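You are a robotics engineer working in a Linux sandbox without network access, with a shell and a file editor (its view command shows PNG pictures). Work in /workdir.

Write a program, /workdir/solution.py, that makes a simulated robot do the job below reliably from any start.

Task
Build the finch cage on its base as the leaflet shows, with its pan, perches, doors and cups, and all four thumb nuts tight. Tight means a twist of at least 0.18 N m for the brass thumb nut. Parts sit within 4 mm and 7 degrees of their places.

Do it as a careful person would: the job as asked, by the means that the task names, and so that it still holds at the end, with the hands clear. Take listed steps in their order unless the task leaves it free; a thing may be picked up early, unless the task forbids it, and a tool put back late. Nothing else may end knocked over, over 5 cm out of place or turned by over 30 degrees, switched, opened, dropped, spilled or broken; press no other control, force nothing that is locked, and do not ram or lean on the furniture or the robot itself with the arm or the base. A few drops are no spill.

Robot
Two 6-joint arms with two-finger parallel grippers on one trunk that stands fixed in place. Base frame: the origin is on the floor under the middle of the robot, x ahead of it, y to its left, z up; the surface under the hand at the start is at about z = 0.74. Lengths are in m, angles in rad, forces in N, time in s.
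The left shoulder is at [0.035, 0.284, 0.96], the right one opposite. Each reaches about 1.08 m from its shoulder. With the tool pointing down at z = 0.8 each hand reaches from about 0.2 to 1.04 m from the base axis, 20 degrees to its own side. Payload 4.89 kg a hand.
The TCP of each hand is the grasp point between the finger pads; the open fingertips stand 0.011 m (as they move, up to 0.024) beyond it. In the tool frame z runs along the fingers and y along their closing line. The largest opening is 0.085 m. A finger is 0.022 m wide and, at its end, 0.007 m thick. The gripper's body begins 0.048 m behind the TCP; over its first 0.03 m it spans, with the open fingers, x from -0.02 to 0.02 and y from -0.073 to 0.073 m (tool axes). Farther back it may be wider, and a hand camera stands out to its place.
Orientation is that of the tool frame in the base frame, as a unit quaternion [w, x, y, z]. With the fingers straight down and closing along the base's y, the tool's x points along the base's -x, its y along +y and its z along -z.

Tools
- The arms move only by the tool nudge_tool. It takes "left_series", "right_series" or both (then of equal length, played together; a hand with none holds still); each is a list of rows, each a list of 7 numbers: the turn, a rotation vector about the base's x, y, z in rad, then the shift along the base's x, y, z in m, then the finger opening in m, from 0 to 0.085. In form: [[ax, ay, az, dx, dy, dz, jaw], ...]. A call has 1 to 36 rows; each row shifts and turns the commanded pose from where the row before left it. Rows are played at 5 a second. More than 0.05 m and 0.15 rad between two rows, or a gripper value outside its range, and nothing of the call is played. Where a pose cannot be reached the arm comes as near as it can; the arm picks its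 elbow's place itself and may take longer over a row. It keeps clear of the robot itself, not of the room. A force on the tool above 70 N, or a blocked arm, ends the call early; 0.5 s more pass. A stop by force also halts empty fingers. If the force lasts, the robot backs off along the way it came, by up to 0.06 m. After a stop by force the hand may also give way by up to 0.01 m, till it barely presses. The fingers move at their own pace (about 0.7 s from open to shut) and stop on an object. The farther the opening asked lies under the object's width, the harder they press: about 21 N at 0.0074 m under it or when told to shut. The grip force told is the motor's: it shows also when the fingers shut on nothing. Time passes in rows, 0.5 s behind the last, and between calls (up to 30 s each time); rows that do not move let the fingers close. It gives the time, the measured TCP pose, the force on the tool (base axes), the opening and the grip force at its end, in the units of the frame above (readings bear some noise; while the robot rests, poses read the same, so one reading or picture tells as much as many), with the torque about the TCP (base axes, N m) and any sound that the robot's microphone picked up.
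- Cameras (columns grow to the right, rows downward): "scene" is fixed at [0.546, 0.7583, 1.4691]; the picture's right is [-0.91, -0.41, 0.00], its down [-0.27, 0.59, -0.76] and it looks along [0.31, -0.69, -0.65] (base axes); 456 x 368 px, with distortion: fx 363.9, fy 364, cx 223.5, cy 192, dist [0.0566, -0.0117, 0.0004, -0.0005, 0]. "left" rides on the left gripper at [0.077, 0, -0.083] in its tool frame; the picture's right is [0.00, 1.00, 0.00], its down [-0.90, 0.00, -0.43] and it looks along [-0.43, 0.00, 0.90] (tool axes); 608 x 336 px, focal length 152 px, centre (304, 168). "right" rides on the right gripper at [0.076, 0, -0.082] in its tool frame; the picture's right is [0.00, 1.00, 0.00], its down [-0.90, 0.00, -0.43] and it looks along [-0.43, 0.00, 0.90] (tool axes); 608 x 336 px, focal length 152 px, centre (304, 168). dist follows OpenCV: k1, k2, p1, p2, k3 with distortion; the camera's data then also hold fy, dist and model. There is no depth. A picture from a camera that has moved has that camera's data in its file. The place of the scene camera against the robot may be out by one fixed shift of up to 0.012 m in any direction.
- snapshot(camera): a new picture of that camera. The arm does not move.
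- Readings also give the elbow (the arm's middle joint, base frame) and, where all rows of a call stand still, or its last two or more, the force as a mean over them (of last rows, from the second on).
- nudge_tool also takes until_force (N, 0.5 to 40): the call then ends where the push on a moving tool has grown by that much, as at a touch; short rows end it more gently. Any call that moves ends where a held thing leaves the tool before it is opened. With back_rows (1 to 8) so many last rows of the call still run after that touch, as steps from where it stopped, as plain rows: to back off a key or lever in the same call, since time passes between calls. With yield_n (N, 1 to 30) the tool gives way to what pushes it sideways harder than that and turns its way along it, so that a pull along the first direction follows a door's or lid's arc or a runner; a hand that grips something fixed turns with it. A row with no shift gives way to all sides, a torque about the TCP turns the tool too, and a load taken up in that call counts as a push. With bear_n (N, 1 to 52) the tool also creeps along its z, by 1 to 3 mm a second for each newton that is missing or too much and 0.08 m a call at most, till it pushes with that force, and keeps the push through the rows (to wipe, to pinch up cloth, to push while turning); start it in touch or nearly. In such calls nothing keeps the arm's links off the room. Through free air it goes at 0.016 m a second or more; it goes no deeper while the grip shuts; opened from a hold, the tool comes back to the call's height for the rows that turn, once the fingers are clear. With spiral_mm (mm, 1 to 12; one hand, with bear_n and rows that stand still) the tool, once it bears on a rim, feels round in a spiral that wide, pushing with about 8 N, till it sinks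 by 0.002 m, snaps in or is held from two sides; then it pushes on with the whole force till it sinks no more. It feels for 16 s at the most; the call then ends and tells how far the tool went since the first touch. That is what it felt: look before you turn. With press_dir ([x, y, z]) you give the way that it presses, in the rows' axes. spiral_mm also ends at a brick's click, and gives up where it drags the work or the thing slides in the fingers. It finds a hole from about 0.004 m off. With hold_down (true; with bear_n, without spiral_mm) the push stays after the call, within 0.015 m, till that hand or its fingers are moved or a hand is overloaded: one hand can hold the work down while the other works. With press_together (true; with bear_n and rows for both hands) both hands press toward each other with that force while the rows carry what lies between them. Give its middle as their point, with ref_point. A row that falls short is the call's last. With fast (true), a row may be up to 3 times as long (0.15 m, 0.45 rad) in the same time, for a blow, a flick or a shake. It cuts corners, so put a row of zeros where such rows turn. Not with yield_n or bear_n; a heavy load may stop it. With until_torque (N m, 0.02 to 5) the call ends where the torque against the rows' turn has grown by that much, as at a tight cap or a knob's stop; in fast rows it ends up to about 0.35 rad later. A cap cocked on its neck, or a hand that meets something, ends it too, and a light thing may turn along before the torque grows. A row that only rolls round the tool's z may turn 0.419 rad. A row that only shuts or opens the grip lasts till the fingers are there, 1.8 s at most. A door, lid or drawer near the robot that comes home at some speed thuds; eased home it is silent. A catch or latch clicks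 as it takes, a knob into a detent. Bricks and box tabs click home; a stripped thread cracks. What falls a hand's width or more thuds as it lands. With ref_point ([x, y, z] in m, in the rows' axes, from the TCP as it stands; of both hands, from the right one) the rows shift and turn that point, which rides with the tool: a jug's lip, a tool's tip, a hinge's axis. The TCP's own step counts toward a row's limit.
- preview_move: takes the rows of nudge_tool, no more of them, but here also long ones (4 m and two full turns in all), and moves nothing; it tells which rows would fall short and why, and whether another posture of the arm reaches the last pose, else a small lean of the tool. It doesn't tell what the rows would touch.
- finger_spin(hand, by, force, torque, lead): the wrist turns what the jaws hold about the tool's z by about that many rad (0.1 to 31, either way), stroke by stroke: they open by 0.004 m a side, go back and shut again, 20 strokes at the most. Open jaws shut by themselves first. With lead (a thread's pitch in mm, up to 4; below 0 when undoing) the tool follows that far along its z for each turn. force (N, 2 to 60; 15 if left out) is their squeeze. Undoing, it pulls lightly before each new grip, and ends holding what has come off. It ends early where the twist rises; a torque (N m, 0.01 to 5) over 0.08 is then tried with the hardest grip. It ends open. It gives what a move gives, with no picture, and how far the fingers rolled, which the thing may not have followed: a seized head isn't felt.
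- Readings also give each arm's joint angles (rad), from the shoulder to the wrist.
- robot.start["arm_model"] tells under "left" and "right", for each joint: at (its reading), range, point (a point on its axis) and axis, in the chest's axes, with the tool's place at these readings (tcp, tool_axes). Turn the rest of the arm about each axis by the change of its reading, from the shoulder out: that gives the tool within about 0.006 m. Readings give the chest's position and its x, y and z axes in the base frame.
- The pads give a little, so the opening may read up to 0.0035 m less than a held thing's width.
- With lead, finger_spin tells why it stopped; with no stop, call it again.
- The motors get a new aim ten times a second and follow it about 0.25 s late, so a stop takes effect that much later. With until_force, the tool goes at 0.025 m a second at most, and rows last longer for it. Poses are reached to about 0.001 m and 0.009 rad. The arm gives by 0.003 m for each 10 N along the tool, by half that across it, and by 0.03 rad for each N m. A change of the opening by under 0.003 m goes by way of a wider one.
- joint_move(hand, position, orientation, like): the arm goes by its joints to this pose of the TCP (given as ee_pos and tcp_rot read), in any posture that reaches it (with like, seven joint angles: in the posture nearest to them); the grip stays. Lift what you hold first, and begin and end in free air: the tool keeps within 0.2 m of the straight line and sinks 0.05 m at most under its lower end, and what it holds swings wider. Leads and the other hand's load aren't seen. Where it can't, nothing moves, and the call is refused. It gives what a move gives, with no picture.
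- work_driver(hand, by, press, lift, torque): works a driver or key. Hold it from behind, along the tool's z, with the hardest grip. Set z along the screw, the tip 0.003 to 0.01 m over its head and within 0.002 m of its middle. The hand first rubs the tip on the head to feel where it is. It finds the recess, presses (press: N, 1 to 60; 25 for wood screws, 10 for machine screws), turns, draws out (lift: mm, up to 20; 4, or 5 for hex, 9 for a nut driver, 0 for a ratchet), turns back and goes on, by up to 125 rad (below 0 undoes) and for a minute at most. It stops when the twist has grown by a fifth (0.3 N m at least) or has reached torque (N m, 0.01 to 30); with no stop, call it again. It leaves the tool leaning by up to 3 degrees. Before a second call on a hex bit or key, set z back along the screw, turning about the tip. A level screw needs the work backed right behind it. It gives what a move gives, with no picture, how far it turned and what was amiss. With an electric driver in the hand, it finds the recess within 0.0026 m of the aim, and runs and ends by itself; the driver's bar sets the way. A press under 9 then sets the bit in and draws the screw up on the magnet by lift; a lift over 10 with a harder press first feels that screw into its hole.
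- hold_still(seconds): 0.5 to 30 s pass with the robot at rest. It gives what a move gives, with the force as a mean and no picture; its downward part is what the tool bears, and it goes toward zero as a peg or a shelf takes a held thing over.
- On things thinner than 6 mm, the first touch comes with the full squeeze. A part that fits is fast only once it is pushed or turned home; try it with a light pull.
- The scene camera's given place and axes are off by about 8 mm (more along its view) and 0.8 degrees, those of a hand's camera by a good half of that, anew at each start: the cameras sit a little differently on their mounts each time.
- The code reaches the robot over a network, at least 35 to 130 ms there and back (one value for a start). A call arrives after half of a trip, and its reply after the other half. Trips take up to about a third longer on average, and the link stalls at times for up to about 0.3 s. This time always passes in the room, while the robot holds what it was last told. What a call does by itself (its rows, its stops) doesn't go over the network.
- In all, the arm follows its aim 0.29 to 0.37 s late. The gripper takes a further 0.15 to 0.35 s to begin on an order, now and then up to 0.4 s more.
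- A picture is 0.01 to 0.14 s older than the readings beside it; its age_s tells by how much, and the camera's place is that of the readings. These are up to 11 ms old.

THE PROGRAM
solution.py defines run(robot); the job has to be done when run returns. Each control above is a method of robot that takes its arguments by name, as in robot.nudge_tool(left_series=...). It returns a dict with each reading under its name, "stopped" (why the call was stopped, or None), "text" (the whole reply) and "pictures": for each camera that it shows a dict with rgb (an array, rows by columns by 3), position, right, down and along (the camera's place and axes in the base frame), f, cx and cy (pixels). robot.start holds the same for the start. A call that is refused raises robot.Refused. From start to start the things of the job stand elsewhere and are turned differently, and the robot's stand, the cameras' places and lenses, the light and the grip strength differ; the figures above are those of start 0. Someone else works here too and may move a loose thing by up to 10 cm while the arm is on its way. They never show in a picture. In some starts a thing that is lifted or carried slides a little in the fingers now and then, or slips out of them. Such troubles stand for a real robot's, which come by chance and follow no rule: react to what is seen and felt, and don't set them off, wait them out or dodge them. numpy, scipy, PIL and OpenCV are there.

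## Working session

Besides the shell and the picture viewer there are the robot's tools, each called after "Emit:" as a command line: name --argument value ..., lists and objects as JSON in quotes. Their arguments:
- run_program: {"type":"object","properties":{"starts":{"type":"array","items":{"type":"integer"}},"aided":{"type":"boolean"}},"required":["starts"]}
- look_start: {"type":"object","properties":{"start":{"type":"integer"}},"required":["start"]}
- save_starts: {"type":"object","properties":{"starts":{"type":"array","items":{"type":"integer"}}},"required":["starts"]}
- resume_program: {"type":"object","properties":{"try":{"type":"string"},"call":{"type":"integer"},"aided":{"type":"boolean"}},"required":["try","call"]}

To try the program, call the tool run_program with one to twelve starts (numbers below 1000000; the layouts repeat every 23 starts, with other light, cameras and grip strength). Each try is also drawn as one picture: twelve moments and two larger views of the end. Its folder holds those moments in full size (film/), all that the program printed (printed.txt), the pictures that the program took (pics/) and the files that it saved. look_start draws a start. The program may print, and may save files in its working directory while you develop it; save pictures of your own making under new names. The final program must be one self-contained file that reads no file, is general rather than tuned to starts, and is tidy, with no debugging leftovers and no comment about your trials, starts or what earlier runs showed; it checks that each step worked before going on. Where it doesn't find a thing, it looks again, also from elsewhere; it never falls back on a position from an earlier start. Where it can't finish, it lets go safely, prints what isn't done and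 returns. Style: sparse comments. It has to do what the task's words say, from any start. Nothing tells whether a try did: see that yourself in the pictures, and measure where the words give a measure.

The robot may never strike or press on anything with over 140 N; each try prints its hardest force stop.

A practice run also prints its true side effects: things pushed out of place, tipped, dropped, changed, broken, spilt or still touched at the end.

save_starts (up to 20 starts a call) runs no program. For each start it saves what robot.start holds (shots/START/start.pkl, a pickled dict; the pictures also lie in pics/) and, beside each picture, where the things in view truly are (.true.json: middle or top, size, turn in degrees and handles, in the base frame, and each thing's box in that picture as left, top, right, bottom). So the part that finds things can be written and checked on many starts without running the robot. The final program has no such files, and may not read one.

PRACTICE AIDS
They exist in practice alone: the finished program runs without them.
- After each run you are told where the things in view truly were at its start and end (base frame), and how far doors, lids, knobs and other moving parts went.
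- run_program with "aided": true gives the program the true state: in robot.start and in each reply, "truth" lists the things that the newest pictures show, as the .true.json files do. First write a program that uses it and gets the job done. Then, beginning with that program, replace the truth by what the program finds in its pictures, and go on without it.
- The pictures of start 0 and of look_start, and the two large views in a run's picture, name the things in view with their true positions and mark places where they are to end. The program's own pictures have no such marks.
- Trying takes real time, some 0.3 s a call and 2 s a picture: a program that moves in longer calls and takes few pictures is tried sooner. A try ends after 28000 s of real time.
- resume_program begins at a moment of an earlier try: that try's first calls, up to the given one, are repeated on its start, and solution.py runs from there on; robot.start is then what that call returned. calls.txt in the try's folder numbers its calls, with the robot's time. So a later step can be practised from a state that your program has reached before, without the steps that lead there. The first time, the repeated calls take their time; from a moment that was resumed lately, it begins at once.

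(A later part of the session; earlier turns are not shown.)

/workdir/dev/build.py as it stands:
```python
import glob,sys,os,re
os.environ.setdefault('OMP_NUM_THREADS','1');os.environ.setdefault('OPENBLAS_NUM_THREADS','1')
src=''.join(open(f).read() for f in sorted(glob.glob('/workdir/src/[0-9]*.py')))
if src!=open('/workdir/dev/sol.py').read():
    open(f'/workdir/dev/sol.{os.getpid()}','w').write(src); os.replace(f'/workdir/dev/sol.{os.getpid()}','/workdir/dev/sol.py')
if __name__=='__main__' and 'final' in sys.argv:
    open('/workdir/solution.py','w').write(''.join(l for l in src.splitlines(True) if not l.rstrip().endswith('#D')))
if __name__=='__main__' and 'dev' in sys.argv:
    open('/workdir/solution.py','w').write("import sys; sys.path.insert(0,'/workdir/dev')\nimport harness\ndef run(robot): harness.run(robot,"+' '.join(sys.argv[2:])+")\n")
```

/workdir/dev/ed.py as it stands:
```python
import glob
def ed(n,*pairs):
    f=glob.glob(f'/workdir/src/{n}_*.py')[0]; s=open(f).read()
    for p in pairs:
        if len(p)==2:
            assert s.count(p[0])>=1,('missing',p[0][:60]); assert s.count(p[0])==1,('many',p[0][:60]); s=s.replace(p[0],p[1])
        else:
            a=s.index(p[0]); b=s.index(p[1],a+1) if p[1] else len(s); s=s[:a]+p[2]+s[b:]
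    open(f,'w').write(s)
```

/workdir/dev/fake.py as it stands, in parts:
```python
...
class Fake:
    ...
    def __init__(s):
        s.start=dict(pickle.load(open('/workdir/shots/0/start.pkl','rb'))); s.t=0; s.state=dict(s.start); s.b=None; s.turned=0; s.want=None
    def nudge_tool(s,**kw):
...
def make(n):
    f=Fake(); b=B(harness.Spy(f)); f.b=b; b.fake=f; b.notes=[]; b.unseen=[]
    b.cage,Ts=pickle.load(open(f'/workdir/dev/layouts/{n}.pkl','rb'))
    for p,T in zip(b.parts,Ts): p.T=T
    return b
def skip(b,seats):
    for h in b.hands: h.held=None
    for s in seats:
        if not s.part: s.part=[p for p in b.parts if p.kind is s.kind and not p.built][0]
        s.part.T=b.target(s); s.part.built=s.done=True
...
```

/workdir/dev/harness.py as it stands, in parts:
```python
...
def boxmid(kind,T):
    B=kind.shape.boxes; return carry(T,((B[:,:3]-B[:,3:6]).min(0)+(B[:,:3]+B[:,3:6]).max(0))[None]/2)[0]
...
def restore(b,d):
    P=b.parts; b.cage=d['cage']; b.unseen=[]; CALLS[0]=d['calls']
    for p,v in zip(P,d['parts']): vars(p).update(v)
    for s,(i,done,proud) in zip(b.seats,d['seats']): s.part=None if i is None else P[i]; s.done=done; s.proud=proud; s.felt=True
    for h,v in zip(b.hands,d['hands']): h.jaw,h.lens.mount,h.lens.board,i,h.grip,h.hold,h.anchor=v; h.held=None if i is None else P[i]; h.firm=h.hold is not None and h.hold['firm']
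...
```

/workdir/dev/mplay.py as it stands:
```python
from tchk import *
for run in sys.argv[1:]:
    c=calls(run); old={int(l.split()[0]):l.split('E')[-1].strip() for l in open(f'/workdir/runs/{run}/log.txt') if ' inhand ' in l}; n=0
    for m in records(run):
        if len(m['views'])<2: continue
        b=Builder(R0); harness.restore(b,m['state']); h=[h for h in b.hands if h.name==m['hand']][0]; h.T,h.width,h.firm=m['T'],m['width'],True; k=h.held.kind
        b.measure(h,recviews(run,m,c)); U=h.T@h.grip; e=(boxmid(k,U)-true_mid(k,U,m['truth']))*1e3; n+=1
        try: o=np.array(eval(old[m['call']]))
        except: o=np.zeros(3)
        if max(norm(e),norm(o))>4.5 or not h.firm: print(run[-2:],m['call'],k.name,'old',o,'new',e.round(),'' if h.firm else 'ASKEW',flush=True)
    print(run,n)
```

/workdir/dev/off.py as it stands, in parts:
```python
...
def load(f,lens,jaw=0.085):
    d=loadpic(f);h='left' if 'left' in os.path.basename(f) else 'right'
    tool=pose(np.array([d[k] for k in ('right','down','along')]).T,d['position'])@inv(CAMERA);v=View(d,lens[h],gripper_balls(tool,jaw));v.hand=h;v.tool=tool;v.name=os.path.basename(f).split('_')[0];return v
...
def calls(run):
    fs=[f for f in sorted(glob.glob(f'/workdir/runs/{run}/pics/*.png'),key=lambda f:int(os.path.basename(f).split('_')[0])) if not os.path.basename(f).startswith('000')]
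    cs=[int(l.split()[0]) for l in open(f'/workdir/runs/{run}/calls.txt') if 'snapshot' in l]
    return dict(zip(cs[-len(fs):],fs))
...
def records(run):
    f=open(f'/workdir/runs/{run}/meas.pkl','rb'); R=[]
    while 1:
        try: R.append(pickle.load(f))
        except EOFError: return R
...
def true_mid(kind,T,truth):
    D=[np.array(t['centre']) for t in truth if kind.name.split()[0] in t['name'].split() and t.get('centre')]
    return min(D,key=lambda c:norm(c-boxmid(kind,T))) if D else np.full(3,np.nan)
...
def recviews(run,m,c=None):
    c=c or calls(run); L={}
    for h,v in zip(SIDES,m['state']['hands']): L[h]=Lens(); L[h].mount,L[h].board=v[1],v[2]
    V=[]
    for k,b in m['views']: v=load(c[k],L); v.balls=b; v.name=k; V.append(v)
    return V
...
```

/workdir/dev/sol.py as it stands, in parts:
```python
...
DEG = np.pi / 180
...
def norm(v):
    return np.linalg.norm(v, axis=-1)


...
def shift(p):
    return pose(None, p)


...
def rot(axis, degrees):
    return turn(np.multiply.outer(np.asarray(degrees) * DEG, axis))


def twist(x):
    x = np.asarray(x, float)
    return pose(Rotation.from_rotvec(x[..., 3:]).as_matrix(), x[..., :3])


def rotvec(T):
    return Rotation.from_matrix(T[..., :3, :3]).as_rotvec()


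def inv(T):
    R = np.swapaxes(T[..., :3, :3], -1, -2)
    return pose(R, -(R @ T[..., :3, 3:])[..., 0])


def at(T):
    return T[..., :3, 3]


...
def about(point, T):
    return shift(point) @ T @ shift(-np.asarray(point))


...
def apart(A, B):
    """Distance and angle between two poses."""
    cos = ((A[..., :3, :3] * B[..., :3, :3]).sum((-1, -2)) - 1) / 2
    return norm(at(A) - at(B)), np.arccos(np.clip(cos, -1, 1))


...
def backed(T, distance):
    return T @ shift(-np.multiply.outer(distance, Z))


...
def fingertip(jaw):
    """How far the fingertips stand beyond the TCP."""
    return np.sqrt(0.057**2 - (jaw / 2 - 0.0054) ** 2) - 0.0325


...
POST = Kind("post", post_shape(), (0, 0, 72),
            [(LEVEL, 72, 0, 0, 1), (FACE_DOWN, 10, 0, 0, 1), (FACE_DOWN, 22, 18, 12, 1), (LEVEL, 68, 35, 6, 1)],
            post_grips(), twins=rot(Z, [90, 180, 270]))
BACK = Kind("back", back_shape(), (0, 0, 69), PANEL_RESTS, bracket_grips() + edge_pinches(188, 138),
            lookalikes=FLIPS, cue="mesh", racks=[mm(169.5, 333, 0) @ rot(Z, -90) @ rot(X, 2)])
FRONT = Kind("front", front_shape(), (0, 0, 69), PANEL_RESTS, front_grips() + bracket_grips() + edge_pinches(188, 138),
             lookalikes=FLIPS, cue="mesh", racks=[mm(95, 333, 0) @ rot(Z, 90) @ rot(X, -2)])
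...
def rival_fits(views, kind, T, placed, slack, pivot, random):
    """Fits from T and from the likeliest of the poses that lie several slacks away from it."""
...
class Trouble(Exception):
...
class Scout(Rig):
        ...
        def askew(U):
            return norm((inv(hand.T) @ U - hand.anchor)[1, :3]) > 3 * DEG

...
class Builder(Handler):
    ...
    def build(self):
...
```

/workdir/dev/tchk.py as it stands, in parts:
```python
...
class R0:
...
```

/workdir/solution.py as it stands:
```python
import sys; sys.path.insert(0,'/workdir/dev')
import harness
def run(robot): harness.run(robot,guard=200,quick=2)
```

```bash
cd /workdir/dev; cat > mplay2.py <<'E'
from tchk import *
def measure(self, hand, views, caution, side, rk, keep):
        def worth(rival):
            dist, angle = apart(rival[1] @ kind.middle, np.array([T, last]) @ kind.middle)
            stretch = np.mean(8 * dist + 0.3 * angle)
            return rival[0] - caution * (0.025 + min(stretch, 0.1 + 0.2 * stretch))
        kind, T, last, placed = hand.held.kind, hand.T @ hand.anchor, hand.T @ hand.grip, self.placed()
        pivot = backed(hand.T, PAD * MM - fingertip(hand.width))
        rock = rk if hand.hold["flat"] else 2
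        snug, loose = np.array([0.3, max(side,0.1), 0.3, rock, 0.2 + rock, rock]), np.array([2, side, 2, rock, 3, rock])
        score, best = fit(views, kind, T, placed, snug, pivot, 3)
        rivals = rival_fits(views, kind, last, placed, loose, pivot, self.random)
        if len(views) > 1 and max(score, *(s for s, _ in rivals)) < CERTAIN:
            sagged = shift(0.018 * (hand.T[2, 1] * hand.T[:3, 1] - Z)) @ last
            rivals += rival_fits(views, kind, sagged, placed, loose, pivot, self.random)
        rival, U = max(rivals, key=worth)
        if rival > FAIR and worth((rival, U)) > score: best=U; score=rival
        d=inv(pivot)@best@inv(T)@pivot; r=keep if hand.hold["flat"] else 1
        best=pivot@twist(np.r_[at(d),rotvec(d)]*(1,keep,1,r,1,r))@inv(pivot)@T
        return score,best
out=[]
for run in sys.argv[2:]:
    c=calls(run)
    for m in records(run):
        if len(m['views'])<2 or run.endswith('55') and 190<m['call']<240: continue
        b=Builder(R0); harness.restore(b,m['state']); h=[h for h in b.hands if h.name==m['hand']][0]; h.T,h.width,h.firm=m['T'],m['width'],True; k=h.held.kind; V=recviews(run,m,c); row=[]
        for a in ((.02,.1,1),(.5,.1,.3),(.5,.3,.3)):
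            s,U=measure(b,h,V,1,*a); row.append((s,*(boxmid(k,U)-true_mid(k,U,m['truth']))*1e3))
        out.append((run[-2:],m['call'],k.name,np.array(row)))
pickle.dump(out,open(f'/tmp/mp{sys.argv[1]}.pkl','wb'))
E
(python3 mplay2.py 0 025_start55 025_start47 024_start45 023_start34 024_start42 & python3 mplay2.py 1 025_start56 025_start65 024_start36 024_start46 023_start25; wait); python3 - <<'E'
import pickle,numpy as np
np.set_printoptions(precision=2,suppress=True,linewidth=200)
D=pickle.load(open('/tmp/mp0.pkl','rb'))+pickle.load(open('/tmp/mp1.pkl','rb'))
for k in dict.fromkeys(d[2] for d in D):
    A=np.array([d[3] for d in D if d[2]==k]); h=np.hypot(A[...,1],A[...,2]); z=abs(A[...,3])
    print(k,len(A),'score',np.percentile(A[...,0],10,axis=0),'h',np.nanmean(np.minimum(h,5),0),(h>2.5).sum(0),'z',np.nanmean(np.minimum(z,5),0),(z>3.5).sum(0))
for d in D:
    if np.linalg.norm(d[3][:,1:],axis=1).max()>4.5: print(*d[:3],*['%.2f%s'%(r[0],r[1:].round().astype(int).tolist()) for r in d[3]])
E
```

```text
pan 10 score [0.63 0.68 0.68] h [0.64 0.65 0.55] [0 0 0] z [0.4  0.42 0.38] [0 0 0]
post 74 score [0.49 0.56 0.56] h [1.37 1.15 1.26] [10  3  6] z [1.69 1.82 1.94] [16 14 20]
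front 12 score [0.56 0.58 0.6 ] h [1.29 1.27 1.25] [0 0 0] z [0.55 0.54 0.51] [0 0 0]
end 30 score [0.57 0.6  0.59] h [0.85 0.8  0.78] [0 0 0] z [0.78 0.82 0.81] [0 0 0]
perch 23 score [0.53 0.61 0.64] h [1.08 1.24 1.09] [2 2 1] z [0.93 0.95 0.75] [1 2 1]
door 67 score [0.53 0.54 0.55] h [1.06 0.95 0.95] [7 4 5] z [0.9  0.91 0.91] [0 2 2]
roof 10 score [0.66 0.67 0.66] h [0.64 0.63 0.59] [0 0 0] z [0.77 0.9  0.76] [0 0 0]
yellow cup 10 score [0.63 0.65 0.65] h [0.9  0.86 0.86] [0 0 0] z [0.8  0.78 0.78] [0 0 0]
blue cup 14 score [0.47 0.51 0.52] h [1.2  1.25 1.22] [2 2 2] z [0.95 0.88 0.9 ] [0 0 0]
back 12 score [0.56 0.58 0.58] h [0.92 0.81 0.87] [0 0 0] z [0.83 0.61 0.82] [0 0 0]
thumb nut 2 score [0.66 0.75 0.75] h [nan nan nan] [0 0 0] z [nan nan nan] [0 0 0]
47 133 post 0.27[2, 1, 20] 0.63[1, 0, 13] 0.62[1, 0, 10]
47 140 post 0.25[3, 0, 20] 0.56[1, 0, 20] 0.58[1, 0, 19]
47 148 post 0.51[1, -1, 14] 0.60[1, -1, 20] 0.63[1, -1, 12]
47 156 post 0.65[1, -1, -2] 0.63[1, 0, 12] 0.65[1, 0, 12]
42 87 post 0.55[1, 1, -1] 0.61[2, 1, -4] 0.67[3, 1, -7]
42 120 post 0.59[2, 0, -2] 0.60[1, -1, -1] 0.69[3, 0, -5]
42 125 post 0.55[1, 0, -1] 0.61[1, 0, -3] 0.67[2, 0, -5]
42 141 post 0.61[1, 0, -4] 0.60[0, -1, -3] 0.56[1, -1, -1]
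42 146 post 0.64[2, 1, -4] 0.64[2, 1, -4] 0.64[2, 1, -4]
42 151 post 0.61[2, 1, -4] 0.63[2, 0, -3] 0.62[2, 0, -4]
42 156 post 0.61[2, 1, -4] 0.63[2, 0, -3] 0.66[2, 0, -5]
42 161 post 0.63[2, 1, -5] 0.64[2, 0, -5] 0.63[2, 0, -5]
42 671 door 0.58[4, 0, -1] 0.63[4, -1, -4] 0.63[4, -1, -4]
56 305 perch 0.67[3, -2, -7] 0.66[3, -2, -7] 0.64[1, 1, 3]
56 381 door 0.49[-1, -1, -1] 0.34[0, 0, -1] 0.48[1, -4, -2]
56 383 door 0.46[-2, -2, -3] 0.47[2, -5, -1] 0.50[1, -3, -2]
25 203 post 0.68[-1, -1, 1] 0.72[2, -6, 1] 0.62[-2, 0, 4]
25 214 post 0.37[-5, 0, 0] 0.37[-5, 0, 0] 0.48[-2, 0, -5]
25 219 post 0.44[-5, 0, 0] 0.55[2, 0, -4] 0.54[2, 0, -5]
25 230 post 0.46[-10, 0, 0] 0.56[2, 0, -1] 0.50[-10, 0, -1]
25 235 post 0.64[1, 0, -8] 0.63[1, 1, -6] 0.64[1, 0, -7]
25 241 post 0.57[0, 0, -6] 0.55[1, 0, -3] 0.45[-5, 0, 0]
25 246 post 0.68[1, 0, -8] 0.73[1, 0, -8] 0.58[0, -1, -1]
25 252 post 0.59[1, 0, -4] 0.60[1, 0, -4] 0.47[-9, 0, 1]
25 257 post 0.49[-10, 0, -1] 0.59[1, 0, -1] 0.60[1, 0, -4]
25 262 post 0.43[-5, 0, -1] 0.57[1, 0, -2] 0.58[1, 0, -2]
25 267 post 0.59[1, 0, -5] 0.59[2, 0, -2] 0.63[1, 0, -4]
25 272 post 0.43[-5, 0, 0] 0.43[-5, 0, 0] 0.46[-9, 0, -2]
25 277 post 0.62[1, 0, -8] 0.53[1, 0, -2] 0.62[1, 0, -8]
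25 283 post 0.60[0, 0, -5] 0.61[0, 0, -4] 0.59[1, 0, -4]
25 466 perch 0.58[-1, 0, -1] 0.69[-9, -3, -11] 0.64[0, -1, -4]
25 596 door 0.56[-2, 0, -1] 0.56[5, -1, 0] 0.55[4, -1, 0]
<stdin>:6: RuntimeWarning: Mean of empty slice
```

```bash
cd /workdir/dev; python3 - <<'E'
from ed import ed
ed(80,("short += 0.004","short += 0.02 if seat.kind is POST else 0.004"))
ed(60,("""        def askew(U):
            return norm((inv(hand.T) @ U - hand.anchor)[1, :3]) > 3 * DEG

""",""),
("np.array([0.3, 0.1, 0.3, rock, 0.2 + rock, rock]), np.array([2, 0.02, 2, rock, 3, rock])","np.array([0.3, 0.5, 0.3, rock, 0.2 + rock, rock]), np.array([2, 0.5, 2, rock, 3, rock])"),
("""            unbound = rival_fits(views, kind, last, placed, np.array([2, 0.3, 2, 3, 3, 3]), pivot, self.random)
            rivals += [(s - 0.09, U) for s, U in unbound if askew(U)]
""","""            if kind in (BACK, FRONT):  # a bracket can tip over between the pads
                tipped = rival_fits(views, kind, last, placed, np.array([2, 0.3, 2, 3, 3, 3]), pivot, self.random)
                rivals += [(s - 0.07, U) for s, U in tipped]
"""),
("""        hand.grip = inv(hand.T) @ best
        if hand.hold["flat"] and askew(best):""","""        slip = inv(pivot) @ best @ inv(T) @ pivot
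        hand.grip = shift(-0.7 * at(slip) * Y) @ inv(hand.T) @ best
        if hand.hold["flat"] and norm(rotvec(slip) * (1, 0, 1)) > 3 * DEG:"""))
E
python3 build.py; (python3 mplay.py 025_start55 025_start47 024_start45 023_start34 024_start42 > /tmp/m1 & python3 mplay.py 025_start56 025_start65 024_start36 024_start46 023_start25 > /tmp/m2; wait); cat /tmp/m1 /tmp/m2 | grep -v "^25 2.. post"; cat > fask.py <<'E'
from fake import *
class B2(B):
    def take_measure(s,h,seat,*a):
        if seat.kind is BACK and not getattr(s,'once',0): s.once=1; h.firm=False; h.grip=about(.01*Z,rot(X,-7)@rot(Z,3))@h.grip; raise Trouble('askew')
import fake; fake.B=B2
for n in sys.argv[1:]:
    harness.F=open(f'/tmp/fask{n}.log','w'); b=make(n); t=time.time()
    for g in list(b.steps)[:4]:
        b.seats=g; b.steps=[g]
        if g[0].kind is BACK:
            try: b.build()
            except Trouble: b.notes.append('FAILED')
        skip(b,b.seats)
    print(n,'%.0f'%(time.time()-t),b.notes)
E
python3 fask.py 9 0 1 3 19 10; grep -h "meet\|put" /tmp/fask9.log /tmp/fask19.log
```

```text
55 191 back old [ 0 -4  3] new [-0.  0. -0.] ASKEW
55 196 back old [ 2 -5  3] new [ 0. -0. -1.] ASKEW
55 202 back old [  5  -6 -10] new [ 0. -1.  0.] ASKEW
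55 210 back old [ 6 -8  5] new [ 6. -8.  5.] 
55 218 back old [ 6 -9  2] new [ 1. -0. -1.] ASKEW
55 226 back old [ 6 -9  2] new [ 0. -0. -0.] ASKEW
55 233 back old [ 3 -8  1] new [ 0. -1.  0.] ASKEW
025_start55 26
47 133 post old [ 2  1 20] new [ 1.  0. 12.] 
47 140 post old [ 3  0 20] new [ 0.  0. 11.] 
47 148 post old [ 1 -1 14] new [ 1. -1. 20.] 
47 156 post old [ 1 -1 12] new [ 1. -0. 14.] 
025_start47 26
024_start45 21
023_start34 22
42 141 post old [ 1  0 -1] new [ 2. -0. -4.] 
42 146 post old [ 2  1 -4] new [ 2.  1. -4.] 
42 151 post old [ 3  1 -5] new [ 2.  1. -4.] 
42 156 post old [ 1  1 -1] new [ 2.  1. -5.] 
42 161 post old [ 3  2 -8] new [ 2.  1. -5.] 
024_start42 51
56 305 perch old [ 3 -2 -7] new [ 3. -2. -8.] 
025_start56 20
025_start65 27
024_start36 23
024_start46 18
25 547 door old [-2 -4  1] new [-1. -1.  1.] 
25 549 door old [-2 -4  1] new [-1. -1.  1.] 
023_start25 37
7 put back left tool z [0.5 0.0 -0.9] x [-0.9 -0.0 -0.5]
9 meet [-187.2 64.5 114.8] [-0.5 -0.9 -0.1] at[0.0 0.0 -2.4] z[0.0 0.0 1.0] skew0 open21 world z[0.7 0.6 -0.2] x[0.6 -0.6 0.5]
12 meet [-187.2 64.5 114.8] [-0.5 -0.9 -0.1] at[0.0 0.0 -2.4] z[0.0 0.0 1.0] skew0 open21 world z[0.7 0.6 -0.2] x[0.6 -0.6 0.5]
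18 meet [-235.3 -50.2 136.2] [0.7 0.7 -0.1] at[-44.5 -27.0 109.2] z[0.0 0.6 -0.8] skew0 open35 world z[-0.6 -0.6 -0.6] x[-0.4 -0.4 0.8]
20 meet [-235.3 -50.2 136.2] [0.7 0.7 -0.1] at[-44.5 -27.0 109.2] z[0.0 0.6 -0.8] skew0 open35 world z[-0.6 -0.6 -0.6] x[-0.4 -0.4 0.8]
26 put back left tool z [0.6 0.0 -0.8] x [-0.8 -0.0 -0.6]Traceback (most recent call last):
  File "/workdir/dev/fask.py", line 11, in <module>
    try: b.build()
         ~~~~~~~^^
  File "/workdir/dev/sol.py", line 1970, in build
    self.add(seats)
    ~~~~~~~~^^^^^^^
  File "/workdir/dev/fake.py", line 56, in add
    try: super().add(seats)
         ~~~~~~~~~~~^^^^^^^
  File "/workdir/dev/sol.py", line 1993, in add
    self.put_in(hand, seat, seat.kind.twins[twin])
    ~~~~~~~~~~~^^^^^^^^^^^^^^^^^^^^^^^^^^^^^^^^^^^
  File "/workdir/dev/sol.py", line 2016, in put_in
    seat.felt = (self.start_thread if seat.thread else self.feel_in)(hand, seat, home)
                ~~~~~~~~~~~~~~~~~~~~~~~~~~~~~~~~~~~~~~~~~~~~~~~~~~~~^^^^^^^^^^^^^^^^^^
  File "/workdir/dev/sol.py", line 2078, in feel_in
    self.take_measure(hand, seat, caution=0.85**k)
    ~~~~~~~~~~~~~~~~~^^^^^^^^^^^^^^^^^^^^^^^^^^^^^
TypeError: B2.take_measure() got an unexpected keyword argument 'caution'
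grep: /tmp/fask19.log: No such file or directory
```

```bash
cd /workdir/dev; sed -i "s/s.b=None; s.turned=0/s.state.update(left_force=[-3,0,3],right_force=[-3,0,3]); s.b=None; s.turned=0/" fake.py; python3 fask.py 9 0 1 3 19 10; cd ..; python3 dev/build.py dev "guard=200,quick=2,until='front',resume=('025_start55',177)"
```

```text
9 2 ['[back: askew]', 'HO:back', 'HO:back']
0 5 ['[back: askew]', 'HO:back', 'HO:back']
1 2 ['[back: askew]', 'HO:back', 'HO:back']
3 4 ['[back: askew]', 'HO:back', 'HO:back']
19 4 ['[back: askew]', 'HO:back', 'HO:back']
10 2 ['[back: askew]', 'HO:back', 'HO:back']
```

Emit:
resume_program --try "025_start55" --call 177 --aided true

```text
start 55: the program ran to its end; ended at 504 s after 55 calls; force stops 0; side effects: none; picture: runs/026_start55/film.png
truly, at the start (base frame, m): zinc sand pan middle [0.695, 0.1, 0.763], turned -90.0 degrees; grooved post middle [0.865, 0.325, 0.824], turned -90.0 degrees; grooved post middle [0.865, -0.125, 0.824], turned -90.0 degrees; grooved post middle [0.865, 0.387, 0.824], turned -90.0 degrees; grooved post middle [0.865, -0.187, 0.824], turned -90.0 degrees; cage front middle [0.953, 0.433, 0.821], turned -90.0 degrees; cage back middle [1.021, 0.433, 0.821], turned 90.0 degrees; ringed cage end middle [0.679, 0.436, 0.77], turned -73.0 degrees; yellow seed cup middle [0.787, 0.292, 0.771], turned 165.0 degrees; sliding mesh door middle [0.934, 0.576, 0.748], turned 179.0 degrees; wooden perch middle [0.704, -0.165, 0.769], turned 0.0 degrees; ringed cage end middle [0.723, -0.387, 0.763], turned -73.0 degrees; blue water cup middle [0.909, -0.368, 0.76], turned -176.0 degrees; sliding mesh door middle [0.888, 0.488, 0.763], turned -155.0 degrees; wooden perch middle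 [0.769, -0.165, 0.769], turned 0.0 degrees; cage roof middle [1.074, -0.281, 0.776], turned -116.0 degrees
truly, at the end (base frame, m): zinc sand pan middle [0.829, 0.099, 0.769], turned -90.0 degrees; grooved post middle [0.925, 0.2, 0.854], turned 177.0 degrees; grooved post middle [0.924, -0.001, 0.854], turned 0.0 degrees; grooved post middle [0.795, 0.2, 0.854], turned -91.0 degrees; grooved post middle [0.795, 0.0, 0.854], turned -91.0 degrees; cage front middle [0.953, 0.433, 0.821], turned -90.0 degrees; cage back middle [0.919, 0.099, 0.855], turned 90.0 degrees; ringed cage end middle [0.679, 0.436, 0.77], turned -73.0 degrees; yellow seed cup middle [0.787, 0.292, 0.771], turned 165.0 degrees; sliding mesh door middle [0.934, 0.576, 0.748], turned 179.0 degrees; wooden perch middle [0.704, -0.165, 0.769], turned 0.0 degrees; ringed cage end middle [0.723, -0.387, 0.763], turned -73.0 degrees; blue water cup middle [0.909, -0.368, 0.76], turned -176.0 degrees; sliding mesh door middle [0.888, 0.488, 0.763], turned -155.0 degrees; wooden perch middle [0.769, -0.165, 0.769], turned 0.0 degrees; cage roof middle [1.074, -0.281, 0.776], turned -116.0 degrees
Trying again: the back hangs askew in the fingers.
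```

```bash
cd /workdir/dev; cut -c1-165 ../runs/026_start55/log.txt | sed -n '10,$p' | grep -v " base "
```

```text
186   mv 396s l 1  [141.7 377.3 109.1] e [0.0 0.2 -0.1] 0.58 F [0.3 0.6 1.2] w21.7 
186 lift 30 [12.0 12.0 12.0 12.0 12.0 12.0 12.0 12.0 12.0 12.0 12.0 12.0 12.0 12.0 12.0]
187   mv 398s l 5  [141.2 377.7 149.7] e [-0.6 0.4 0.6] 0.11 F [-0.1 -0.3 -0.9] w21.7 
187 gripforce 36.80
187 put back left tool z [0.5 0.0 -0.9] x [-0.9 -0.0 -0.5]
188   mv 402s l 16  [33.2 42.9 314.3] e [-0.8 -1.6 -0.0] 0.54 F [-0.1 -0.2 -0.2] w21.3 
188 MOVED in hand [1.6 5.3 3.6] down is [0.4 -0.0 0.9]
189   mv 406s r 13  [-10.4 -111.2 422.6] e [1.7 -0.6 0.7] 0.44 F [0.0 -0.9 0.3] w60.0 
191 inhand 2 0.32 [-0.6 -0.5 -1.6 -7.3 0.4 3.2] SLID 0.52 [-0.6 -0.5 -1.6 -7.3 0.4 3.2] [56,4,268]t8E[0,-1,0]
192   mv 409s l 1  [34.2 44.7 328.8] e [1.0 0.9 -0.4] 0.00 F [0.7 -0.3 -1.1] w21.3 
192 TROUBLE the back hangs askew in the fingers
192 == back 409s cpu4 02:05
192 meet [-188.6 62.9 114.5] [-0.5 -0.9 -0.1] at[0.0 0.0 -2.4] z[0.0 0.0 1.0] skew0 open21 world z[0.8 0.6 -0.2] x[0.6 -0.6 0.5]
193   mv 413s r 13  [-243.9 -478.9 308.5] e [-3.1 0.2 0.0] 0.17 F [0.9 0.3 -0.7] w60.0 
194   mv 419s l 23  [-187.3 63.4 115.2] e [1.3 0.5 0.7] 0.12 F [-0.2 -1.2 -1.1] w20.9 
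194 MOVED in hand [2.1 2.8 2.2] down is [-0.9 0.5 0.1]
195   mv 423s r 18  [-215.2 34.0 229.0] e [1.2 0.4 -0.4] 0.13 F [0.4 0.3 0.9] w60.0 
197 inhand 2 0.33 [-1.2 -0.3 -2.4 -11.5 1.4 6.3] SLID 0.56 [-1.2 -0.3 -2.4 -11.5 1.4 6.3] [-188,1,131]t102E[0,0,0]
197 meet [-195.9 63.6 127.9] [-0.1 -0.9 -0.5] at[96.4 0.0 69.0] z[-1.0 0.0 0.0] skew0 open21 world z[-0.3 0.7 -0.7] x[0.6 0.7 0.4]
198   mv 431s r 18  [-240.8 -479.3 308.6] e [0.0 -0.2 0.1] 0.24 F [0.1 -0.6 -0.1] w60.0 
199   mv 433s l 8  [-196.3 62.2 127.1] e [-0.4 -1.4 -0.9] 0.23 F [-0.5 -0.4 0.1] w20.9 
200   mv 437s r 17  [-232.9 28.6 208.4] e [-1.8 -2.1 -2.0] 0.21 F [0.0 0.9 0.5] w60.0 
202 inhand 2 0.36 [-0.7 0.1 -2.4 -11.6 0.4 6.3] SLID 0.63 [-0.7 0.1 -2.4 -11.6 0.4 6.3] [-185,-1,129]t66E[1,0,1]
202 meet [-196.2 62.2 127.0] [-0.1 -0.9 -0.5] at[98.7 0.0 63.9] z[-0.9 0.0 0.4] skew0 open21 world z[-0.1 0.9 -0.5] x[-0.6 -0.4 -0.6]
203   mv 444s r 16  [-146.9 -112.0 219.5] e [2.8 1.4 2.3] 0.26 F [-0.6 0.0 0.1] w21.2 
204 inhand 3 0.42 [-2.7 -0.0 -1.3 -11.6 1.5 6.4] SLID 0.66 [-2.7 -0.0 -1.3 -11.6 1.5 6.4] [-184,-2,128]t66E[2,-1,0]
205   mv 448s r 11 uf4 [-153.5 -69.6 193.1] e [0.3 0.6 0.2] 0.15 F [-0.2 -0.7 -0.5] w21.2 
206   mv 449s r 1  [-153.7 -69.7 193.1] e [-0.2 -0.1 0.0] 0.27 F [-0.4 0.5 -0.8] w2.6 
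207   mv 451s l 1  [-196.1 62.1 126.9] e [0.0 0.0 0.0] 0.00 F [0.5 0.0 0.1] w32.3 
208   mv 452s l 5  [-193.0 105.0 152.4] e [-0.7 -0.3 0.6] 0.18 F [1.1 0.2 -0.5] w32.3 
209   mv 456s l 11  [-239.1 281.0 309.0] e [0.8 0.1 0.3] 0.29 F [-0.5 -0.9 -0.6] w32.3 
209 meet [-153.6 -69.7 193.0] [-0.1 0.9 -0.5] at[-44.5 -27.0 109.2] z[0.0 0.6 -0.8] skew0 open35 world z[0.0 -0.7 -0.7] x[-0.9 -0.3 0.2]
210   mv 457s r 3  [-153.6 -69.7 193.0] e [0.0 0.0 0.0] 0.00 F [0.6 0.8 -0.1] w2.6 
211   mv 460s l 9  [-199.8 -12.1 229.0] e [-1.2 -0.1 1.0] 0.37 F [0.8 0.4 0.3] w60.4 
213 inhand 2 0.57 [0.4 -1.6 0.0 0.1 -0.0 -0.0]  0.60 [1.5 -1.6 0.2 0.5 -0.4 -0.1] [-183,-3,126]t66E[1,-1,0]
213 meet [-153.5 -69.6 193.0] [-0.1 0.9 -0.5] at[-44.5 -27.0 109.2] z[0.0 0.6 -0.8] skew0 open35 world z[0.0 -0.7 -0.7] x[-0.9 -0.3 0.2]
214   mv 466s l 14  [-197.6 98.4 163.8] e [0.1 0.6 -0.6] 0.25 F [-0.4 0.0 -0.2] w35.2 
215 inhand 3 0.60 [0.4 -1.5 -0.3 0.1 -0.1 0.0]  0.62 [1.0 -1.6 -0.3 0.4 -0.3 0.4] [-183,-3,127]t66E[1,-1,0]
216   mv 470s l 10 uf4 [-195.4 62.1 129.4] e [0.3 0.1 -0.3] 0.25 F [-0.2 -0.1 -0.4] w35.2 
217   mv 471s l 1  [-195.6 62.4 129.1] e [-0.2 0.3 -0.3] 0.00 F [-0.2 2.2 -0.2] w21.4 
218   mv 473s r 1  [-153.3 -70.1 192.9] e [0.0 0.0 0.0] 0.00 F [-0.1 -0.1 -0.2] w14.1 
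219   mv 475s r 5  [-149.0 -114.2 216.2] e [-0.1 -0.3 -0.4] 0.00 F [-0.5 0.1 0.0] w14.1 
220   mv 478s r 12  [-242.6 -478.3 308.8] e [-1.8 0.8 0.3] 0.51 F [-0.6 0.4 -0.1] w14.1 
220 put back left tool z [0.6 0.0 -0.8] x [-0.8 -0.0 -0.6]
221   mv 482s l 15  [30.3 46.3 312.6] e [0.0 1.8 -0.7] 0.35 F [-0.2 0.3 -0.9] w21.4 
222   mv 486s r 14  [13.1 -68.3 393.2] e [0.8 -1.2 -1.5] 0.32 F [0.3 0.8 0.4] w60.2 
224 inhand 2 0.59 [-0.1 -1.1 0.0 -0.2 -0.2 0.1]  0.61 [-0.2 -0.7 0.7 0.0 -0.0 0.1] [57,1,272]t1E[1,-1,0]
225   mv 489s l 6 uf3 [37.5 44.8 287.4] e [-0.8 -0.1 0.1] 0.19 F [0.4 -0.8 -0.7] w21.4 
226   mv 490s l 1  [39.2 45.0 287.2] e [0.9 0.1 -0.1] 0.19 F [-1.2 -0.5 -0.4] w21.4 
227   mv 494s l 14 uf2.5 [37.6 44.3 271.0] e [-0.7 -0.6 0.7] 0.30 F [0.0 0.5 0.2] w21.4 
227 probe 0 12.31 [64,0,230]t0E[0,0,0]
228   mv 500s l 26 uf4 [37.3 44.4 142.9] e [-1.0 -0.4 1.9] 0.54 F [0.4 0.2 0.7] w21.4 F!
228 left -0.11 True
229   mv 502s l 1  [37.3 44.4 142.9] e [0.0 0.0 0.0] 0.16 F [-0.3 -0.9 0.0] w32.4 
230   mv 504s l 5  [6.1 44.6 181.4] e [1.0 -0.2 0.3] 0.11 F [0.1 0.5 -0.3] w32.4 
232 check back 0.59 [0.6 -1.0 -0.8] [0.1 -0.2 0.4] [65,0,103]t0E[0,0,-1]
232 == front 504s cpu15 02:09
232 END 504s cpu15 mem171 missing ['front', 'left end']
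```

```bash
cd /workdir
python3 dev/build.py dev "guard=200,quick=2"
```

```text
(no output)
```

Emit:
run_program --starts '[49,50,51,61]' --aided true

```text
start 49: the program ran to its end; ended at 1204 s after 556 calls; force stops 0; side effects: none; picture: runs/027_start49/film.png
truly, at the start (base frame, m): zinc sand pan middle [0.745, -0.05, 0.763], turned -90.0 degrees; grooved post middle [0.915, 0.175, 0.824], turned -90.0 degrees; grooved post middle [0.915, -0.275, 0.824], turned -90.0 degrees; grooved post middle [0.915, 0.237, 0.824], turned -90.0 degrees; grooved post middle [0.915, -0.337, 0.824], turned -90.0 degrees; cage front middle [1.003, 0.283, 0.821], turned -90.0 degrees; cage back middle [1.071, 0.283, 0.821], turned 90.0 degrees; ringed cage end middle [0.784, 0.327, 0.77], turned 179.0 degrees; yellow seed cup middle [0.948, 0.42, 0.759], turned -46.0 degrees; sliding mesh door middle [0.87, 0.416, 0.751], turned 84.0 degrees; wooden perch middle [0.754, -0.315, 0.769], turned 0.0 degrees; ringed cage end middle [0.73, -0.477, 0.776], turned -73.0 degrees; blue water cup middle [0.796, -0.444, 0.771], turned -178.0 degrees; sliding mesh door middle [0.738, 0.219, 0.763], turned -3.0 degrees; wooden perch middle [0.819, -0.315, 0.769], turned 0.0 degrees; cage roof middle [1.07, -0.395, 0.776], turned -73.0 degrees
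truly, at the end (base frame, m): zinc sand pan middle [0.879, -0.051, 0.769], turned -90.0 degrees; grooved post middle [0.975, 0.049, 0.854], turned -90.0 degrees; grooved post middle [0.975, -0.151, 0.854], turned -89.0 degrees; grooved post middle [0.845, 0.05, 0.854], turned -90.0 degrees; grooved post middle [0.845, -0.15, 0.854], turned -90.0 degrees; cage front middle [0.847, -0.051, 0.855], turned -91.0 degrees; cage back middle [0.968, -0.051, 0.855], turned 90.0 degrees; ringed cage end middle [0.91, 0.073, 0.855], turned 180.0 degrees; yellow seed cup middle [0.91, 0.076, 0.86], turned -133.0 degrees; sliding mesh door middle [0.83, -0.097, 0.822], turned -91.0 degrees; wooden perch middle [0.91, -0.007, 0.883], turned 90.0 degrees; ringed cage end middle [0.911, -0.175, 0.855], turned 0.0 degrees; blue water cup middle [0.91, -0.177, 0.86], turned -54.0 degrees; sliding mesh door middle [0.832, -0.007, 0.822], turned -91.0 degrees; wooden perch middle [0.91, -0.096, 0.883], turned -90.0 degrees; cage roof middle [0.91, -0.05, 0.95], turned -90.0 degrees

start 50: the program ran to its end; ended at 1223 s after 570 calls; force stops 0; side effects: none; picture: runs/027_start50/film.png
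truly, at the start (base frame, m): zinc sand pan middle [0.695, -0.1, 0.763], turned -90.0 degrees; grooved post middle [0.865, 0.125, 0.824], turned -90.0 degrees; grooved post middle [0.865, -0.325, 0.824], turned -90.0 degrees; grooved post middle [0.865, 0.187, 0.824], turned -90.0 degrees; grooved post middle [0.865, -0.387, 0.824], turned -90.0 degrees; cage front middle [0.953, 0.233, 0.821], turned -90.0 degrees; cage back middle [1.021, 0.233, 0.821], turned 90.0 degrees; ringed cage end middle [0.664, 0.341, 0.768], turned 14.0 degrees; yellow seed cup middle [0.792, 0.329, 0.771], turned -90.0 degrees; sliding mesh door middle [0.87, 0.341, 0.751], turned -158.0 degrees; wooden perch middle [0.704, -0.365, 0.769], turned 0.0 degrees; ringed cage end middle [0.72, -0.549, 0.76], turned 46.0 degrees; blue water cup middle [0.641, -0.389, 0.771], turned -65.0 degrees; sliding mesh door middle [0.785, 0.209, 0.763], turned -171.0 degrees; wooden perch middle [0.769, -0.365, 0.769], turned 0.0 degrees; cage roof middle [1.062, -0.425, 0.776], turned 169.0 degrees
truly, at the end (base frame, m): zinc sand pan middle [0.828, -0.101, 0.769], turned -90.0 degrees; grooved post middle [0.924, -0.001, 0.854], turned -179.0 degrees; grooved post middle [0.924, -0.201, 0.854], turned 0.0 degrees; grooved post middle [0.794, -0.001, 0.854], turned -91.0 degrees; grooved post middle [0.795, -0.201, 0.854], turned -90.0 degrees; cage front middle [0.796, -0.1, 0.855], turned -90.0 degrees; cage back middle [0.918, -0.1, 0.855], turned 90.0 degrees; ringed cage end middle [0.859, 0.023, 0.855], turned -180.0 degrees; yellow seed cup middle [0.86, 0.028, 0.86], turned 143.0 degrees; sliding mesh door middle [0.78, -0.146, 0.822], turned -90.0 degrees; wooden perch middle [0.858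, -0.056, 0.883], turned 90.0 degrees; ringed cage end middle [0.86, -0.225, 0.855], turned 0.0 degrees; blue water cup middle [0.86, -0.23, 0.86], turned -122.0 degrees; sliding mesh door middle [0.78, -0.056, 0.822], turned -90.0 degrees; wooden perch middle [0.86, -0.145, 0.883], turned -90.0 degrees; cage roof middle [0.859, -0.101, 0.95], turned 90.0 degrees

start 51: the program ran to its end; ended at 1221 s after 588 calls; force stops 0; side effects: none; picture: runs/027_start51/film.png
truly, at the start (base frame, m): zinc sand pan middle [0.695, 0.0, 0.763], turned -90.0 degrees; grooved post middle [0.865, 0.225, 0.824], turned -90.0 degrees; grooved post middle [0.865, -0.225, 0.824], turned -90.0 degrees; grooved post middle [0.865, 0.287, 0.824], turned -90.0 degrees; grooved post middle [0.865, -0.287, 0.824], turned -90.0 degrees; cage front middle [0.953, 0.333, 0.821], turned -90.0 degrees; cage back middle [1.021, 0.333, 0.821], turned 90.0 degrees; ringed cage end middle [0.667, 0.243, 0.77], turned 165.0 degrees; yellow seed cup middle [0.755, 0.473, 0.759], turned 84.0 degrees; sliding mesh door middle [0.848, 0.162, 0.76], turned -22.0 degrees; wooden perch middle [0.704, -0.265, 0.769], turned 0.0 degrees; ringed cage end middle [0.753, -0.389, 0.774], turned -3.0 degrees; blue water cup middle [0.723, -0.144, 0.771], turned 6.0 degrees; sliding mesh door middle [0.879, 0.4, 0.763], turned 96.0 degrees; wooden perch middle [0.769, -0.265, 0.769], turned 0.0 degrees; cage roof middle [1.008, -0.377, 0.776], turned 76.0 degrees
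truly, at the end (base frame, m): zinc sand pan middle [0.829, 0.0, 0.769], turned -90.0 degrees; grooved post middle [0.925, 0.1, 0.854], turned 179.0 degrees; grooved post middle [0.926, -0.1, 0.854], turned 0.0 degrees; grooved post middle [0.794, 0.1, 0.854], turned -90.0 degrees; grooved post middle [0.796, -0.1, 0.854], turned -89.0 degrees; cage front middle [0.796, -0.001, 0.855], turned -90.0 degrees; cage back middle [0.919, 0.0, 0.855], turned 90.0 degrees; ringed cage end middle [0.86, 0.124, 0.855], turned -180.0 degrees; yellow seed cup middle [0.86, 0.127, 0.86], turned -51.0 degrees; sliding mesh door middle [0.78, 0.043, 0.822], turned -90.0 degrees; wooden perch middle [0.86, 0.045, 0.883], turned 91.0 degrees; ringed cage end middle [0.862, -0.124, 0.855], turned 0.0 degrees; blue water cup middle [0.86, -0.128, 0.86], turned 109.0 degrees; sliding mesh door middle [0.781, -0.046, 0.822], turned -90.0 degrees; wooden perch middle [0.861, -0.045, 0.883], turned -90.0 degrees; cage roof middle [0.86, 0.0, 0.95], turned 90.0 degrees
Trying again: the thumb nut slipped out of the fingers.

start 61: the program ran to its end; ended at 1427 s after 695 calls; force stops 0; side effects: none; picture: runs/027_start61/film.png
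truly, at the start (base frame, m): zinc sand pan middle [0.695, 0.05, 0.763], turned -90.0 degrees; grooved post middle [0.865, 0.275, 0.824], turned -90.0 degrees; grooved post middle [0.865, -0.175, 0.824], turned -90.0 degrees; grooved post middle [0.865, 0.337, 0.824], turned -90.0 degrees; grooved post middle [0.865, -0.237, 0.824], turned -90.0 degrees; cage front middle [0.953, 0.383, 0.821], turned -90.0 degrees; cage back middle [1.021, 0.383, 0.821], turned 90.0 degrees; ringed cage end middle [0.669, 0.257, 0.772], turned -137.0 degrees; yellow seed cup middle [0.855, 0.48, 0.771], turned -150.0 degrees; sliding mesh door middle [0.732, 0.259, 0.763], turned 89.0 degrees; wooden perch middle [0.704, -0.215, 0.769], turned 0.0 degrees; ringed cage end middle [0.726, -0.463, 0.758], turned -2.0 degrees; blue water cup middle [0.863, -0.419, 0.759], turned -64.0 degrees; sliding mesh door middle [0.809, 0.261, 0.76], turned -100.0 degrees; wooden perch middle [0.769, -0.215, 0.769], turned 0.0 degrees; cage roof middle [1.062, -0.326, 0.776], turned -16.0 degrees
truly, at the end (base frame, m): zinc sand pan middle [0.828, 0.051, 0.769], turned -90.0 degrees; grooved post middle [0.924, 0.151, 0.854], turned -180.0 degrees; grooved post middle [0.925, -0.049, 0.854], turned 0.0 degrees; grooved post middle [0.794, 0.151, 0.854], turned -86.0 degrees; grooved post middle [0.794, -0.05, 0.854], turned -96.0 degrees; cage front middle [0.796, 0.051, 0.855], turned -89.0 degrees; cage back middle [0.918, 0.051, 0.855], turned 90.0 degrees; ringed cage end middle [0.86, 0.174, 0.855], turned 180.0 degrees; yellow seed cup middle [0.86, 0.178, 0.86], turned 123.0 degrees; sliding mesh door middle [0.781, 0.006, 0.822], turned -89.0 degrees; wooden perch middle [0.858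, 0.096, 0.883], turned 91.0 degrees; ringed cage end middle [0.861, -0.073, 0.855], turned 1.0 degrees; blue water cup middle [0.861, -0.077, 0.86], turned 16.0 degrees; sliding mesh door middle [0.78, 0.096, 0.822], turned -89.0 degrees; wooden perch middle [0.859, 0.006, 0.883], turned -90.0 degrees; cage roof middle [0.859, 0.051, 0.95], turned 90.0 degrees
Trying again: the post slipped out of the fingers.
Trying again: the post slipped out of the fingers.
Trying again: the back hangs askew in the fingers.
Trying again: the thumb nut slipped out of the fingers.
```

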